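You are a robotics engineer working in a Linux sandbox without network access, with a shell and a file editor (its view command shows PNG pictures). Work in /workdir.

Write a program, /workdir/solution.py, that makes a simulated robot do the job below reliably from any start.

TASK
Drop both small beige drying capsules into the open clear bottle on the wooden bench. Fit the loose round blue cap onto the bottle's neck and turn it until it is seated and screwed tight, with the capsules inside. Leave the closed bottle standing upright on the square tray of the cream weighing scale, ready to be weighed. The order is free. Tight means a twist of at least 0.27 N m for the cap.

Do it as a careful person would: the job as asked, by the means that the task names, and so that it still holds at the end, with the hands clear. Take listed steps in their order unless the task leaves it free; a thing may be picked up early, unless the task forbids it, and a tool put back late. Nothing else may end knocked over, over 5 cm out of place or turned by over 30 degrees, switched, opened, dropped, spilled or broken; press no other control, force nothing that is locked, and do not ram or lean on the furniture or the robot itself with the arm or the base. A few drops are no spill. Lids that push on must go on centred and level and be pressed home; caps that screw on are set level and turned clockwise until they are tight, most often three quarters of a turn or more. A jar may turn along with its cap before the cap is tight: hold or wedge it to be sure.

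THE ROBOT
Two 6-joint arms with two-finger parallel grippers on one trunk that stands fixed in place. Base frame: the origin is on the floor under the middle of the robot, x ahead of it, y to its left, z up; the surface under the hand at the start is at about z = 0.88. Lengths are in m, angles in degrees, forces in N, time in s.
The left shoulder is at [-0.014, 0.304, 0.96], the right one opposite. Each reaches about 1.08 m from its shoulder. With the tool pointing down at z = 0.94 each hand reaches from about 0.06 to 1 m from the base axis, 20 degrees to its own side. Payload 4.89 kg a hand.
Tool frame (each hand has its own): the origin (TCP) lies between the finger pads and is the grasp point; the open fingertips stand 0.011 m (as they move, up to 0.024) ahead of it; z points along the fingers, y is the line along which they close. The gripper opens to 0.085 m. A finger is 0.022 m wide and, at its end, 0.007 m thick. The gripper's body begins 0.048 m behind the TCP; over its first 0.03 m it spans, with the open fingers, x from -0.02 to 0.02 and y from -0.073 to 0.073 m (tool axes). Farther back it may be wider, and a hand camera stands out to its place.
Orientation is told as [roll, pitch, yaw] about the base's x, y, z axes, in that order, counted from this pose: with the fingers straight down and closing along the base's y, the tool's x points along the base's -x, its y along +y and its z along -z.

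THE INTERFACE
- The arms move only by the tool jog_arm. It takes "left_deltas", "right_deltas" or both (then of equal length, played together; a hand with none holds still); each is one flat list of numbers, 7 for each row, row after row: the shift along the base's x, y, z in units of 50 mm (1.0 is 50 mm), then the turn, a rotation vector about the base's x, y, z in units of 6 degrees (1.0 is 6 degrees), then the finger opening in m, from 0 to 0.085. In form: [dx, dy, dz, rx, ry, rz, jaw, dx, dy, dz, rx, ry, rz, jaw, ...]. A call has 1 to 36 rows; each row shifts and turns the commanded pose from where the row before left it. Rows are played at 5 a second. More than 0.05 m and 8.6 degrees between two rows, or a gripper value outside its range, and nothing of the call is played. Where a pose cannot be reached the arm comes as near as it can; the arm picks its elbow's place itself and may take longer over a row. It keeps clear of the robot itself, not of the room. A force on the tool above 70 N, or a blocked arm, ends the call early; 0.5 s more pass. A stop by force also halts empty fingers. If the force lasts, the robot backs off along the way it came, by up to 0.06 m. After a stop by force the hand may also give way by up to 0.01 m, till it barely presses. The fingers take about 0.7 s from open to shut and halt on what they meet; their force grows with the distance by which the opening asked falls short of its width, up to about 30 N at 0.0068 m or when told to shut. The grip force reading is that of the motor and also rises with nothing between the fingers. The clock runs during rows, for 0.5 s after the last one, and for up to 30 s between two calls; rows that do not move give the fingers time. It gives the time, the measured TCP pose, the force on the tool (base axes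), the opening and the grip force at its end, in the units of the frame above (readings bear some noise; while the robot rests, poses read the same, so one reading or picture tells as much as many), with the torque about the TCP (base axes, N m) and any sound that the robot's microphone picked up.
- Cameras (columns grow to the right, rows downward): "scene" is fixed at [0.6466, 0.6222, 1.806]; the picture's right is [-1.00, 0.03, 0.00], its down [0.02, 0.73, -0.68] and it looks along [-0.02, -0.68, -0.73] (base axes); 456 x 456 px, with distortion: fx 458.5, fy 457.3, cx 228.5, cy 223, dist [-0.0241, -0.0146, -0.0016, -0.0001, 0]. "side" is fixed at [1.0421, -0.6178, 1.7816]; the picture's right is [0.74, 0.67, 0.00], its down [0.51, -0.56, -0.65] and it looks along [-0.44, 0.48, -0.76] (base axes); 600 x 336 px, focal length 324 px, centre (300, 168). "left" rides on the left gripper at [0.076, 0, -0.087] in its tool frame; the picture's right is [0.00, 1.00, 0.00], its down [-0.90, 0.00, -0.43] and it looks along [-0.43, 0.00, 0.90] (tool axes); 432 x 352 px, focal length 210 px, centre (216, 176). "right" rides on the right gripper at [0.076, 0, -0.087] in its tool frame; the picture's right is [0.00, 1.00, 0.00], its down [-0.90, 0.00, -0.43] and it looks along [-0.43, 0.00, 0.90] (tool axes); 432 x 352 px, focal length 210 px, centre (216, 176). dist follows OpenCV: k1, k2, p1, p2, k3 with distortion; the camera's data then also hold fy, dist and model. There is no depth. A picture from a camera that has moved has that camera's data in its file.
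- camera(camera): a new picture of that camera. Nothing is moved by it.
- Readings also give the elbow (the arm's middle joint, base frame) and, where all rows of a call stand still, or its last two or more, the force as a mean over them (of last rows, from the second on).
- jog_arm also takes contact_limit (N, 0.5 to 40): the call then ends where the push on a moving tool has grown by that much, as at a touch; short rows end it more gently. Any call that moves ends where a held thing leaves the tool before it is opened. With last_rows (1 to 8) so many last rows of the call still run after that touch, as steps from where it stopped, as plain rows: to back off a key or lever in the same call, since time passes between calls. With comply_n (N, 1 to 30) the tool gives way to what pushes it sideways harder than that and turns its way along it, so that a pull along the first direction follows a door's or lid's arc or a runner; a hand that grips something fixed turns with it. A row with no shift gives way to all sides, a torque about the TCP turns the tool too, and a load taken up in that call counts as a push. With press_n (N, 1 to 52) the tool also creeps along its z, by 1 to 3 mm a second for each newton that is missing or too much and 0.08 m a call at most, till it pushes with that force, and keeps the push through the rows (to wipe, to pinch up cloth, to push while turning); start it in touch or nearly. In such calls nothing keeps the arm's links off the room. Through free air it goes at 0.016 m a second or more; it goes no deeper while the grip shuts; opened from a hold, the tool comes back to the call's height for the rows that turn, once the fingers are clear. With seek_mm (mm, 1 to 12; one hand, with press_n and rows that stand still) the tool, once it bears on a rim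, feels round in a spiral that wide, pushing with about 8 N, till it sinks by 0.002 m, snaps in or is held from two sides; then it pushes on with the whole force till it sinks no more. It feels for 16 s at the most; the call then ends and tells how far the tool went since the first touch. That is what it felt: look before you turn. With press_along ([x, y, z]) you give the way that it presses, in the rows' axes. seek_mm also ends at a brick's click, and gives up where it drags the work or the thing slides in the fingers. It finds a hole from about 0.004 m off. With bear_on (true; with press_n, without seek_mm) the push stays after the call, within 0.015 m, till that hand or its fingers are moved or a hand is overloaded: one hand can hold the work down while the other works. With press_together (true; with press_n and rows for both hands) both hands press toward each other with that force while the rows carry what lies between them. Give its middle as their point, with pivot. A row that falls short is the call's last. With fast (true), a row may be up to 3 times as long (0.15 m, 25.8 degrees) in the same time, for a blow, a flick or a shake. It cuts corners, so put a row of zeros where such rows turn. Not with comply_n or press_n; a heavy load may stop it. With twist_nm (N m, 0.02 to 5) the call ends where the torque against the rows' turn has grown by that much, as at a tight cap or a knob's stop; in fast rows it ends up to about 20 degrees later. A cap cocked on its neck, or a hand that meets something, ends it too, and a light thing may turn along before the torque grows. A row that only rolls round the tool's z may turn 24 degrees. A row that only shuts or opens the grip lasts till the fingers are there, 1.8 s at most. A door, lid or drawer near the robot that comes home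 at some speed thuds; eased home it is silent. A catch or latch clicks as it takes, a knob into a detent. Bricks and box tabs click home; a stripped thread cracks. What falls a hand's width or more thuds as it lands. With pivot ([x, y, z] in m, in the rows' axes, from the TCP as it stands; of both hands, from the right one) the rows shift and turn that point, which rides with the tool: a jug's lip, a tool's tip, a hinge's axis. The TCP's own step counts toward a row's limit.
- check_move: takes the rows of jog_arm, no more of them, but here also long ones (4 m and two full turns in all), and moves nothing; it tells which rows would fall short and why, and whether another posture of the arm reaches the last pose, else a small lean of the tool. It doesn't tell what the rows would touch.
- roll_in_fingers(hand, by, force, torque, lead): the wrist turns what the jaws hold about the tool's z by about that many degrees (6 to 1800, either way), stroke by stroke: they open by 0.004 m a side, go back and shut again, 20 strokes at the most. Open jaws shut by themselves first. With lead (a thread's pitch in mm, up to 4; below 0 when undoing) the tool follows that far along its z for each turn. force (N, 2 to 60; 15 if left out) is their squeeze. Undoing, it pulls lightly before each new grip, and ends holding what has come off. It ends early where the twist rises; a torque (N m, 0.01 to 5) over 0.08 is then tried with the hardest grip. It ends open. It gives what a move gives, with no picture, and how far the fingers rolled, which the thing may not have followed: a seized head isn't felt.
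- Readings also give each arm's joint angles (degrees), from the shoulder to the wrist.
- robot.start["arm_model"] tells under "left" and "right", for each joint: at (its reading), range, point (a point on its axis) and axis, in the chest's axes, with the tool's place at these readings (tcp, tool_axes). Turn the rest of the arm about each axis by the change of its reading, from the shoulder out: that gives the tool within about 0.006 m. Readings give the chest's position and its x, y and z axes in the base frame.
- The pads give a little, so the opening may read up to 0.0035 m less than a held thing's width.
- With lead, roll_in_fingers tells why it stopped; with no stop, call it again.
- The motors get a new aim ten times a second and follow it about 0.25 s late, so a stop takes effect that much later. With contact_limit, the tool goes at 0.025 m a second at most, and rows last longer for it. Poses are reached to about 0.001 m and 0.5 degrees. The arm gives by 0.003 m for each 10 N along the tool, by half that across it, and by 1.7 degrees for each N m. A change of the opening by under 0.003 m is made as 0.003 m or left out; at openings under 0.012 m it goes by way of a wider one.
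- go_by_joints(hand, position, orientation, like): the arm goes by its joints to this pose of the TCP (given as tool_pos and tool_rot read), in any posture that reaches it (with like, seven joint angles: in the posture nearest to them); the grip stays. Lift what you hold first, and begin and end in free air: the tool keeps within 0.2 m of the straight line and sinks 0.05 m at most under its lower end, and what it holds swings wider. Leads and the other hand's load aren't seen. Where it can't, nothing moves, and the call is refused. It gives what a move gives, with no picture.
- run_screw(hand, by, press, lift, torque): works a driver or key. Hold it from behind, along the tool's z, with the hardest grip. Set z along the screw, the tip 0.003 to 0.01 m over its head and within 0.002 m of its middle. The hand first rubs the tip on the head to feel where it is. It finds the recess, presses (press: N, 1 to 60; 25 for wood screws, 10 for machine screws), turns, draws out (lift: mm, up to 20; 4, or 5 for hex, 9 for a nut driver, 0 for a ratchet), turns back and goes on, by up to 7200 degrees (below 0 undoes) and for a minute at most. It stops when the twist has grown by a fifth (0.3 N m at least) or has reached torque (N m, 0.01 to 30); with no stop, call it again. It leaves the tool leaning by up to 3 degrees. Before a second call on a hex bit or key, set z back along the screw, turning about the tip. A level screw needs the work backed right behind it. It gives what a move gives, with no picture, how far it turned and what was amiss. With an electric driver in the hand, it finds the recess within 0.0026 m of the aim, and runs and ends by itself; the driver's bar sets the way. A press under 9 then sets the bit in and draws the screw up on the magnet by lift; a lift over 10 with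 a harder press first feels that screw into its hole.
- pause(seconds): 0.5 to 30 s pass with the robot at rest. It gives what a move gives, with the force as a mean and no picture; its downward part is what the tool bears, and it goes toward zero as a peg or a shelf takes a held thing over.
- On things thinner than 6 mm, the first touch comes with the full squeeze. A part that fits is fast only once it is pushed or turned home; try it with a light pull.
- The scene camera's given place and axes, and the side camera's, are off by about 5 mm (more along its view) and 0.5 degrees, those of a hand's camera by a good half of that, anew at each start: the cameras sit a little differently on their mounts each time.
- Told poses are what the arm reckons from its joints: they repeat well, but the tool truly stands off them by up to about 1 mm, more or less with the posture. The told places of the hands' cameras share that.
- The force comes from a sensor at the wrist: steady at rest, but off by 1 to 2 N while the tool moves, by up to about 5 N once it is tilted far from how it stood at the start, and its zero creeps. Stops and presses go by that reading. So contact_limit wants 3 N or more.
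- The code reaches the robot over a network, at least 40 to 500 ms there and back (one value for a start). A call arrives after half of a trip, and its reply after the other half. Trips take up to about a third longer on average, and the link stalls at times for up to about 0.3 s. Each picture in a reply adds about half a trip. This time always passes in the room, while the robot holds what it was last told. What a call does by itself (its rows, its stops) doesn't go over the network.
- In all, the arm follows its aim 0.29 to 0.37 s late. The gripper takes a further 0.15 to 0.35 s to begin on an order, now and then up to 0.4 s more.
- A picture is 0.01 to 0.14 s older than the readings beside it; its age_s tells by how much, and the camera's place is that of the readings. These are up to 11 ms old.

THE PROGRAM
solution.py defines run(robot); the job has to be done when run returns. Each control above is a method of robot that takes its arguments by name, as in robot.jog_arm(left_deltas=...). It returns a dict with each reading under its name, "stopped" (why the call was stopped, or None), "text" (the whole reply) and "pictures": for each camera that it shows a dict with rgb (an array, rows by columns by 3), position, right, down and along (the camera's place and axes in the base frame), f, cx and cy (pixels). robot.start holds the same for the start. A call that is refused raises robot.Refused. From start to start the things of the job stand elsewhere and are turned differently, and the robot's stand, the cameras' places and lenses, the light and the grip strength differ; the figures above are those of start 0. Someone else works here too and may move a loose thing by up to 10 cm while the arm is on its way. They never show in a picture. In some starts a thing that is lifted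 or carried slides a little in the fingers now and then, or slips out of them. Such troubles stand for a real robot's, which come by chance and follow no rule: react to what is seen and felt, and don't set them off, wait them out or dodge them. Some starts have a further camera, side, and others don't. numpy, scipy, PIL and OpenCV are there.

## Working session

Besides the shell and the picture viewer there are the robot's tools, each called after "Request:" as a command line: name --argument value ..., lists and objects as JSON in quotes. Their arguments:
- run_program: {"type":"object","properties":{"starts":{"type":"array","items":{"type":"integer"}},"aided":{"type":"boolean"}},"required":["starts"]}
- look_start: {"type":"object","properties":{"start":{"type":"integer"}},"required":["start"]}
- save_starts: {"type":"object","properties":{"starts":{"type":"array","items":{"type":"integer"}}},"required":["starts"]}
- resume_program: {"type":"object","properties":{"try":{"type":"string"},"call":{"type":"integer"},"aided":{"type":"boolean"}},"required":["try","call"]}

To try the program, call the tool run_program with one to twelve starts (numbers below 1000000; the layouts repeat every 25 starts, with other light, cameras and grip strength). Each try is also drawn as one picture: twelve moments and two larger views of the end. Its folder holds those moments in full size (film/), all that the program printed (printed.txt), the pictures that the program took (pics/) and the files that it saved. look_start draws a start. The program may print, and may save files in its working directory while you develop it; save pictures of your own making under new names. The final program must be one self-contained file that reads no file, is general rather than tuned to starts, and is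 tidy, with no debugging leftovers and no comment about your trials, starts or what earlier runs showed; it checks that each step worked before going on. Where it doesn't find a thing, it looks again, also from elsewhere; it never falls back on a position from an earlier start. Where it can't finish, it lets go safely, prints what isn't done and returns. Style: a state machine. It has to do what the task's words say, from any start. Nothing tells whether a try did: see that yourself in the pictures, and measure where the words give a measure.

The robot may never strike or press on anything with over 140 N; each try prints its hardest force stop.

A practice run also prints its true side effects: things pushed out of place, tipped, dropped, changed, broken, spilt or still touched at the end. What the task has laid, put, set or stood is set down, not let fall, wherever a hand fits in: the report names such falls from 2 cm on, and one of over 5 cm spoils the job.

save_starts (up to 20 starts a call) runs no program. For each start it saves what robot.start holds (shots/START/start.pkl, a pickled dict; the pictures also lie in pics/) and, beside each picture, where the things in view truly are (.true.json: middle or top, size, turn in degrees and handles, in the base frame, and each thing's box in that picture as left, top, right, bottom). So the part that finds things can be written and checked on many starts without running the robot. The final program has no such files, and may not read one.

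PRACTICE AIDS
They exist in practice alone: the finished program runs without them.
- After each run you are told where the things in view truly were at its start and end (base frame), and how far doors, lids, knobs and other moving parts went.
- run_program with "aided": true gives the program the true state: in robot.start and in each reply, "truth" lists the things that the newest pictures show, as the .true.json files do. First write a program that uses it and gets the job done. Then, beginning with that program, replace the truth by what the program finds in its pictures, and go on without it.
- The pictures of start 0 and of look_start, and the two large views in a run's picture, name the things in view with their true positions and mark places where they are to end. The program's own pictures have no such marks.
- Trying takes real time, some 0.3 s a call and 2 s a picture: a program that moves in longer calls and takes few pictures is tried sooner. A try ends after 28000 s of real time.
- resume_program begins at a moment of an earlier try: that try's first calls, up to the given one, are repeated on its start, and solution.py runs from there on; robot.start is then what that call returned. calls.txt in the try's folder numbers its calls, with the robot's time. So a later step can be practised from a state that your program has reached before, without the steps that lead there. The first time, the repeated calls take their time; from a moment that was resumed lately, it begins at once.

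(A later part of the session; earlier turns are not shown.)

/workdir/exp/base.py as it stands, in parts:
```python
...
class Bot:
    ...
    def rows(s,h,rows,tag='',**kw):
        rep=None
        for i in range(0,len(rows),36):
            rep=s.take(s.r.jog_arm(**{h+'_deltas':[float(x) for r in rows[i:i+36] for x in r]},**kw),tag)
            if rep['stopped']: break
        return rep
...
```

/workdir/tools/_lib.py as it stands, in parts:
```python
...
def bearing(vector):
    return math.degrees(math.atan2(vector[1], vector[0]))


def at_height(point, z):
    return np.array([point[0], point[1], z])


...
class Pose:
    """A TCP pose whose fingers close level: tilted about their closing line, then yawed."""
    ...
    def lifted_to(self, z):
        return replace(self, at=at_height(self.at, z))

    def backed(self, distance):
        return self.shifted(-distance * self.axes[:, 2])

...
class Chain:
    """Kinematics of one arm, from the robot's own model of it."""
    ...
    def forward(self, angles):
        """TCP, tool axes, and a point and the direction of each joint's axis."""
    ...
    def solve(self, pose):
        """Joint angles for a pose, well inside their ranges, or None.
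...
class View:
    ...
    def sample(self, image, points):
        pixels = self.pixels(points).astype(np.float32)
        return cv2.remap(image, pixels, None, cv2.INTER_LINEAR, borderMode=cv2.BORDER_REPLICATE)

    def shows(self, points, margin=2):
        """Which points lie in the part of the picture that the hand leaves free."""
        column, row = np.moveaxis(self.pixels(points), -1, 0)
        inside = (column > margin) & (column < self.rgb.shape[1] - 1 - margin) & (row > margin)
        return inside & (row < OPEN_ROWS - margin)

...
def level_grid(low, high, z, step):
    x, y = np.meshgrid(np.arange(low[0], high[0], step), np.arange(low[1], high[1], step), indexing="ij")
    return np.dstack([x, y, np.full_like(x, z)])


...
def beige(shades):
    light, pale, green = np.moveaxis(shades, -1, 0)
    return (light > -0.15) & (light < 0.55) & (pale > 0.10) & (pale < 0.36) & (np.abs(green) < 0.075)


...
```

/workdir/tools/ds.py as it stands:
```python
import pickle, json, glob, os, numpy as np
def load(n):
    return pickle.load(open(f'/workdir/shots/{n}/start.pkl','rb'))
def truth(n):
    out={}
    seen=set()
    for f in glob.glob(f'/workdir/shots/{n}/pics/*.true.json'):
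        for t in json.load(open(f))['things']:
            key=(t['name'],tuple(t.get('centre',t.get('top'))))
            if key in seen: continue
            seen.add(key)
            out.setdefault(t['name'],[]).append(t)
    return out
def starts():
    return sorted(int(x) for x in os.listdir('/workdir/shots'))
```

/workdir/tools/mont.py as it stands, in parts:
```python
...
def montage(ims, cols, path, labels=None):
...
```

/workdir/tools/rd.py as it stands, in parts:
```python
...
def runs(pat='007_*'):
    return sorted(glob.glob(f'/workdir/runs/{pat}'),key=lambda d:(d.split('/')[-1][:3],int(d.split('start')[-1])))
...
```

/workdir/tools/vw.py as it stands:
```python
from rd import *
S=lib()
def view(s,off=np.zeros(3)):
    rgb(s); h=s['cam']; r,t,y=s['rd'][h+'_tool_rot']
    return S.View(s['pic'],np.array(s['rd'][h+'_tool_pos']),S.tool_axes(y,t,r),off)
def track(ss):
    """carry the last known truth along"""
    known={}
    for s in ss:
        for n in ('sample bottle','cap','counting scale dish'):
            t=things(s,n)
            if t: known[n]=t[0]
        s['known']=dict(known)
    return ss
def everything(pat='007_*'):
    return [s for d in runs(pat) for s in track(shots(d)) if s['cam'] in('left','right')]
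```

View /workdir/view/a.png

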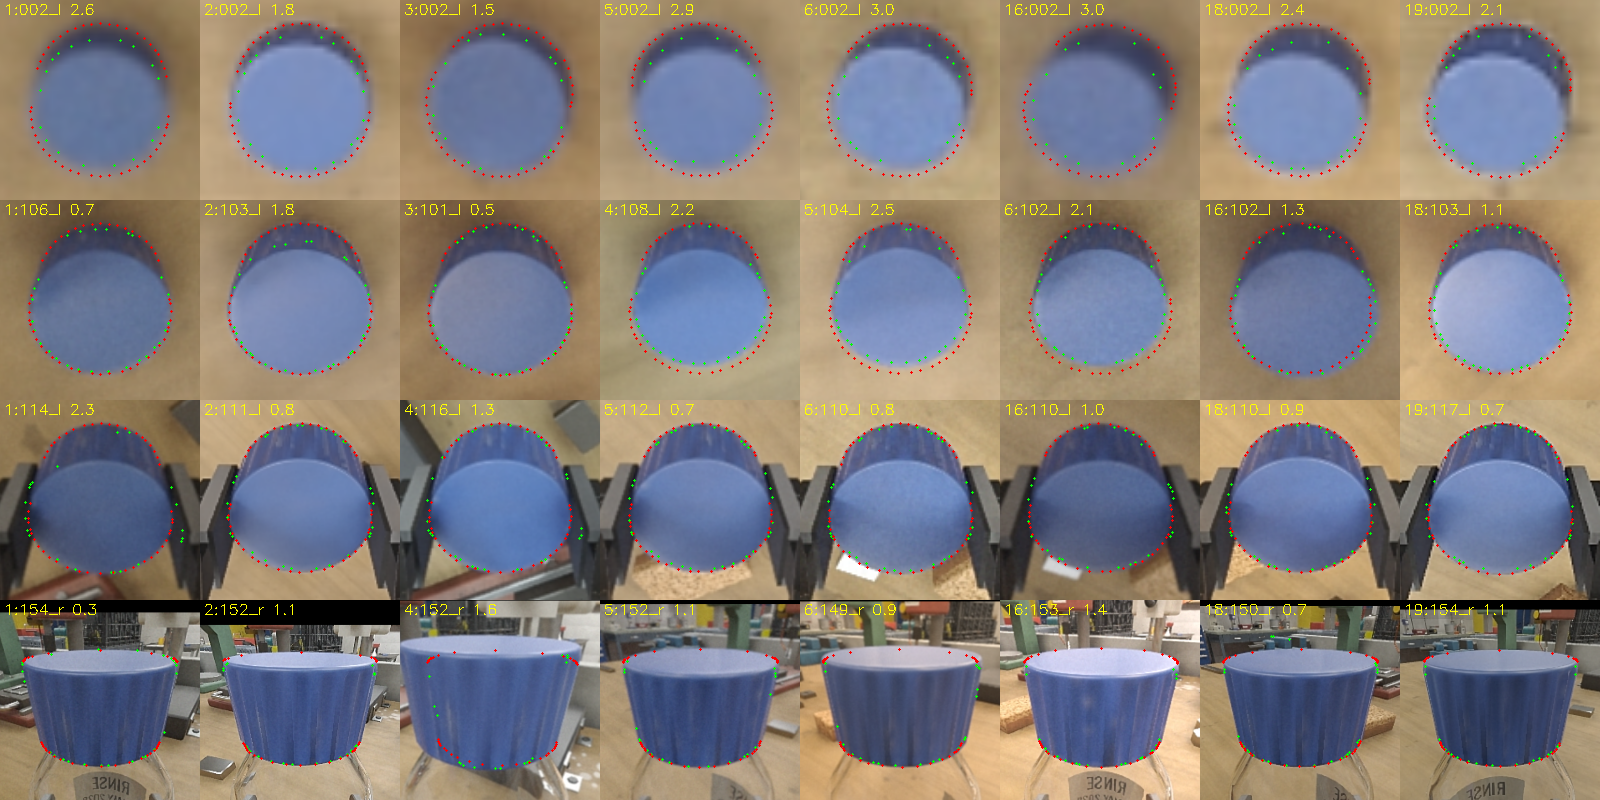

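```bash
cd /workdir && cat > /tmp/t8.py <<'E'
import sys,time; sys.path.insert(0,'/workdir/tools')
from vw import *
import collections
W=collections.defaultdict(list); ims=[];ls=[]
for s in everything():
    if s['tag'] in('start','survey','bottle look','capsule look','calib','capsule near','cap near','cap look','mouth look'):
        v=view(s); r,g,b=cv2.split(np.log(cv2.GaussianBlur(v.rgb,(0,0),0.7)+5)); sh=np.dstack([(r+g+b)/3,b-r,g-.6*r-.4*b])
        G=S.level_grid((0.3,-0.4),(0.7,0.3),0.88,0.004); m=v.shows(G)
        if m.sum()>300: W[s['run'][-2:],s['cam']].append(np.median(v.sample(sh,G)[m],axis=0))
    if s['tag']=='tray':
        v=view(s); t=np.array(s['known']['counting scale dish']['top'])
        G=S.level_grid(t[:2]-[0.2,0.14],t[:2]+0.14,0.975,0.0014); im=v.sample(v.rgb,G).clip(0,255).astype(np.uint8).copy()
        for dx in(-1,1):
            for dy in(-1,1): cv2.circle(im,(int(round((0.14+dy*0.085)/0.0014)),int(round((0.2+dx*0.085)/0.0014))),2,(255,0,0),-1)
        ims.append(im); ls.append(s['name']); last=s['known']['counting scale dish']
a=np.array([np.abs(np.array(v)-v[0]).max(0) for v in W.values()]); print(a.max(0).round(3),np.median(a,0).round(3))
print(np.array([v[0] for v in W.values()]).round(2).T); print(last)
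montage(ims,6,'/workdir/view/a.png',ls)
E
python3 /tmp/t8.py
```

```text
[0.288 0.09  0.012] [0.135 0.037 0.006]
[[ 5.02  4.96  5.05  5.17  4.87  4.94  5.03  5.07  5.02  5.13  5.11  5.21
   5.25  4.93  5.05  5.1   5.03  5.2   5.04  5.13  4.96  5.09  5.    5.03]
 [-0.4  -0.46 -0.34 -0.38 -0.17 -0.48 -0.35 -0.26 -0.37 -0.37 -0.57 -0.37
  -0.48 -0.41 -0.43 -0.47 -0.41 -0.37 -0.43 -0.42 -0.38 -0.34 -0.37 -0.37]
 [ 0.03  0.02  0.02  0.01  0.06  0.01  0.02  0.04  0.01  0.01  0.01  0.03
   0.01  0.02  0.03  0.02  0.03  0.03  0.    0.01  0.01  0.02  0.03  0.02]]
{'name': 'counting scale dish', 'top': [0.87, -0.22, 0.975], 'size': [0.17, 0.17], 'yaw': -90.0}
```

View /workdir/view/a.png

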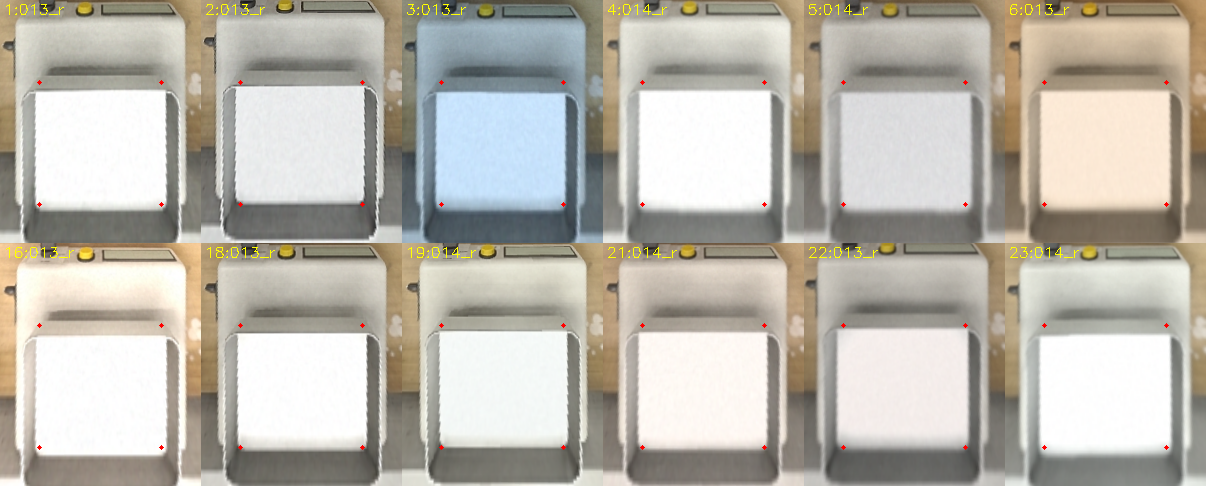

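```bash
cd /workdir && cat > /tmp/t9.py <<'E'
import sys,time; sys.path.insert(0,'/workdir/tools')
from vw import *
from ds import load,truth
log=pickle.load(open('runs/007_start23/rec.pkl','rb'))
e=[e for e in log if e['call']=='jog_arm'][-1]; print(e['rep']['text'][:900])
st=log[0]['rep']; C=S.Chain(st,'right'); print(C.limits.T, C.base)
for d in runs():
    log=pickle.load(open(d+'/rec.pkl','rb'))
    q=np.array([e['rep']['right_joint angles'] for e in log if e['call']=='jog_arm' and abs(e['rep']['right_tool_rot'][1]-78)<5])
    if len(q): print(d[-2:],q.min(0).round(0)[[0,1,3,4,5,6]],q.max(0).round(0)[[0,1,3,4,5,6]])
P=np.array([[*load(n)['left_tool_pos'],*load(n)['right_tool_pos'],*load(n)['left_tool_rot'],*load(n)['right_tool_rot']] for n in range(25)]); print(P.min(0),P.max(0))
print([truth(n)['sample bottle'][0]['centre'][:2] for n in range(25)])
E
python3 /tmp/t9.py
```

```text
time_s: 117.7
left_tool_pos: [0.38, 0.4203, 1.1994]
left_tool_rot: [0.2, 0.0, 0.1]
left_contact_force: [-0.1, 0.2, -0.2]
left_torque: [-0.01, -0.01, -0.02]
left_grip_width: 0.0851
left_gripper_force: 0.0
left_joint angles: [-24.6, -26.3, 0.0, 101.4, 75.2, 90.2, -24.5]
left_elbow: [-0.1078, 0.3351, 1.341]
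right_tool_pos: [0.3865, -0.2584, 1.1402]
right_tool_rot: [0.2, 78.3, -162.6]
right_contact_force: [-1.8, -4.1, 0.9]
right_torque: [0.06, 0.09, 0.47]
right_grip_width: 0.0847
right_gripper_force: 0.0
right_joint angles: [-38.9, -51.4, 0.0, 132.9, -28.9, -35.6, -16.9]
right_elbow: [-0.194, -0.206, 1.2249]
right hand out of reach, approached as far as the arm can: row 5 (row 5: the arm would meet the robot's body; short by 0.022 m and 0.0 degrees)
right joints allow a turn about the tool's z of: [0.0, -160.0]
chest position: [-0.0002, 0.0003, 0.9601]
chest axes: [[1.0, 0.0, 0.0], [0.0, 1.0
[[-170.  -95.    2.  -66. -170. -175.]
 [ 170.  112.  164.  273.  170.  175.]] [ 0.059716 -0.419812  0.9601  ]
t1 [  5.  12.  40. -12. -92.  -1.] [ 30.  51. 108.  28. -86.   0.]
t2 [  5.  -5.  56.  -6. -96.  -1.] [ 35.  42. 126.  32. -85.   1.]
t3 [ 32.  -2. 110.   5. -88.  -1.] [ 33.  22. 124.  33. -87.  -0.]
t4 [  5.  11.  55.  -6. -88.  -1.] [ 27.  42. 100.  24. -84.  -0.]
t5 [  8.  -4.  51.  -7. -94.  -1.] [ 52.  45. 126.  33. -85.   1.]
t6 [  4. -23.  68.  -0. -92.  -1.] [ 41.  36. 143.  38. -83.   0.]
16 [  1. -28.  59.  -4. -99.  -1.] [ 37.  41. 146.  38. -84.   2.]
18 [  5.  -6.  56.  -5. -94.  -1.] [ 53.  43. 128.  34. -84.   1.]
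19 [  8. -25.  51.  -8. -98.  -1.] [ 53.  45. 145.  38. -85.   2.]
21 [  2.  10.  59.  -4. -94.  -1.] [ 26.  40. 102.  24. -84.   1.]
22 [  5.  -4.  55.  -6. -94.  -1.] [ 48.  43. 126.  33. -85.   1.]
23 [-39. -51. 133. -29. -36. -17.] [-39. -51. 133. -29. -36. -17.]
[ 0.3472  0.0146  1.2063  0.3368 -0.5013  1.2069 -0.1    -0.1    -0.2
  0.     -0.1    -0.1   ] [ 0.5213  0.3265  1.3275  0.5225 -0.0874  1.3288  0.1     0.1     0.1
  0.2     0.1     0.    ]
[[0.499, -0.111], [0.657, 0.078], [0.525, 0.034], [0.537, 0.059], [0.734, 0.082], [0.366, 0.167], [0.37, 0.018], [0.605, 0.005], [0.366, 0.06], [0.409, 0.089], [0.584, -0.065], [0.33, 0.034], [0.659, 0.054], [0.431, 0.145], [0.534, 0.088], [0.61, 0.037], [0.398, -0.049], [0.615, 0.037], [0.349, 0.155], [0.293, 0.035], [0.556, 0.048], [0.748, 0.054], [0.407, 0.14], [0.356, -0.193], [0.414, -0.012]]
```

```bash
cd /workdir && cat > /tmp/t10.py <<'E'
import sys,time; sys.path.insert(0,'/workdir/tools')
from vw import *
from ds import load
for h in('left','right'):
    q=np.array([e['rep'][h+'_joint angles']+e['rep'][h+'_elbow'] for d in runs() for e in pickle.load(open(d+'/rec.pkl','rb')) if e['call']=='jog_arm' and abs(e['rep'][h+'_tool_rot'][1])<40])
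    print(h,q.min(0).round(2),q.max(0).round(2))
st=load(0); R=S.Chain(st,'right'); L=S.Chain(st,'left')
def ok(C,p):
    q=C.solve(p)
    if q is None: return False
    e=C.forward(q)[2][2]
    return q[2]<147 and (e[0]>0.0 or abs(e[1])>0.28)
t0=time.time()
for x in np.arange(0.25,0.86,0.075):
    row=[]
    for y in np.arange(0.27,-0.31,-0.095):
        b=np.array([x,y,0.938]); az=[a for a in range(-30,151,10) if all(ok(R,p) for g in [S.Pose(b,180+a,78)] for p in (g,g.backed(0.06),g.backed(0.06).lifted_to(1.11),g.lifted_to(1.11)))]
        a=S.bearing(b-L.base); l=all(ok(L,S.Pose(S.at_height(b,z),a+d)) for z in(1.03,1.08) for d in(-90,90))
        row.append(('%4d..%3d'%(min(az),max(az)) if az else '    --   ')+(' ' if l else '*'))
    print('%.2f'%x,' '.join(row))
print(time.time()-t0)
E
python3 /tmp/t10.py
```

```text
left [-2.510e+01 -2.660e+01  0.000e+00  3.200e+01  7.460e+01  8.940e+01
 -1.652e+02 -1.100e-01  3.200e-01  1.270e+00] [ 41.7   43.     0.   129.8  126.9   91.4   80.2    0.33   0.46   1.39]
right [ -35.9   -47.3     0.     27.7    63.6    84.1  -126.9    -0.22   -0.51
    1.24] [ 53.1   47.9    0.   150.4  145.8   97.4   78.5    0.33  -0.26   1.39]
0.25   20..100    20.. 90    20.. 80    20.. 40    20.. 20      --         --    
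0.33   20..100    20.. 90    10.. 80    10.. 40    10.. 10     0..  0      --    
0.40   10.. 90    10.. 90    10.. 80     0.. 60     0.. 20   -10..  0   -20..-20 
0.48   10.. 90     0.. 80     0.. 70     0.. 60   -10.. 50   -20..  0   -30..-20 
0.55   10.. 90     0.. 80   -10.. 70   -10.. 60   -20.. 50   -20.. 40   -30.. 20*
0.62   10.. 90   -10.. 80   -10.. 70   -20.. 60   -20.. 50   -30.. 40*  -30.. 30*
0.70   20.. 70     0.. 80   -10.. 70   -20.. 60   -30.. 50   -30.. 40*  -30.. 30*
0.78     --       10.. 70   -10.. 70   -20.. 60*  -30.. 50*  -30.. 50*  -30.. 40*
0.85     --         --       10.. 60*  -10.. 60*  -30.. 60*  -30.. 50*  -30.. 40*
3.315500020980835
```

```bash
cd /workdir && cat > /tmp/t11.py <<'E'
import sys,time; sys.path.insert(0,'/workdir/tools')
from vw import *
E=everything(); rows=[[],[],[]]
for d in runs():
    ss=[s for s in E if s['run']==d]
    pick=[[s for s in ss if s['tag']=='mouth look'][0]]+[s for s in ss if s['tag']=='after drop']
    for k,s in enumerate(pick):
        v=view(s); b=np.array(s['known']['sample bottle']['centre'])
        G=S.level_grid(b[:2]-0.045,b[:2]+0.045,0.90,0.0007); im=v.sample(v.rgb,G).clip(0,255).astype(np.uint8)
        m=S.beige(v.sample(v.shades,G))
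        rows[k].append(np.vstack([im,np.dstack([m*255]*3).astype(np.uint8)]))
montage(rows[0]+rows[1]+rows[2],12,'/workdir/view/a.png')
E
python3 /tmp/t11.py
```

```text
(no output)
```

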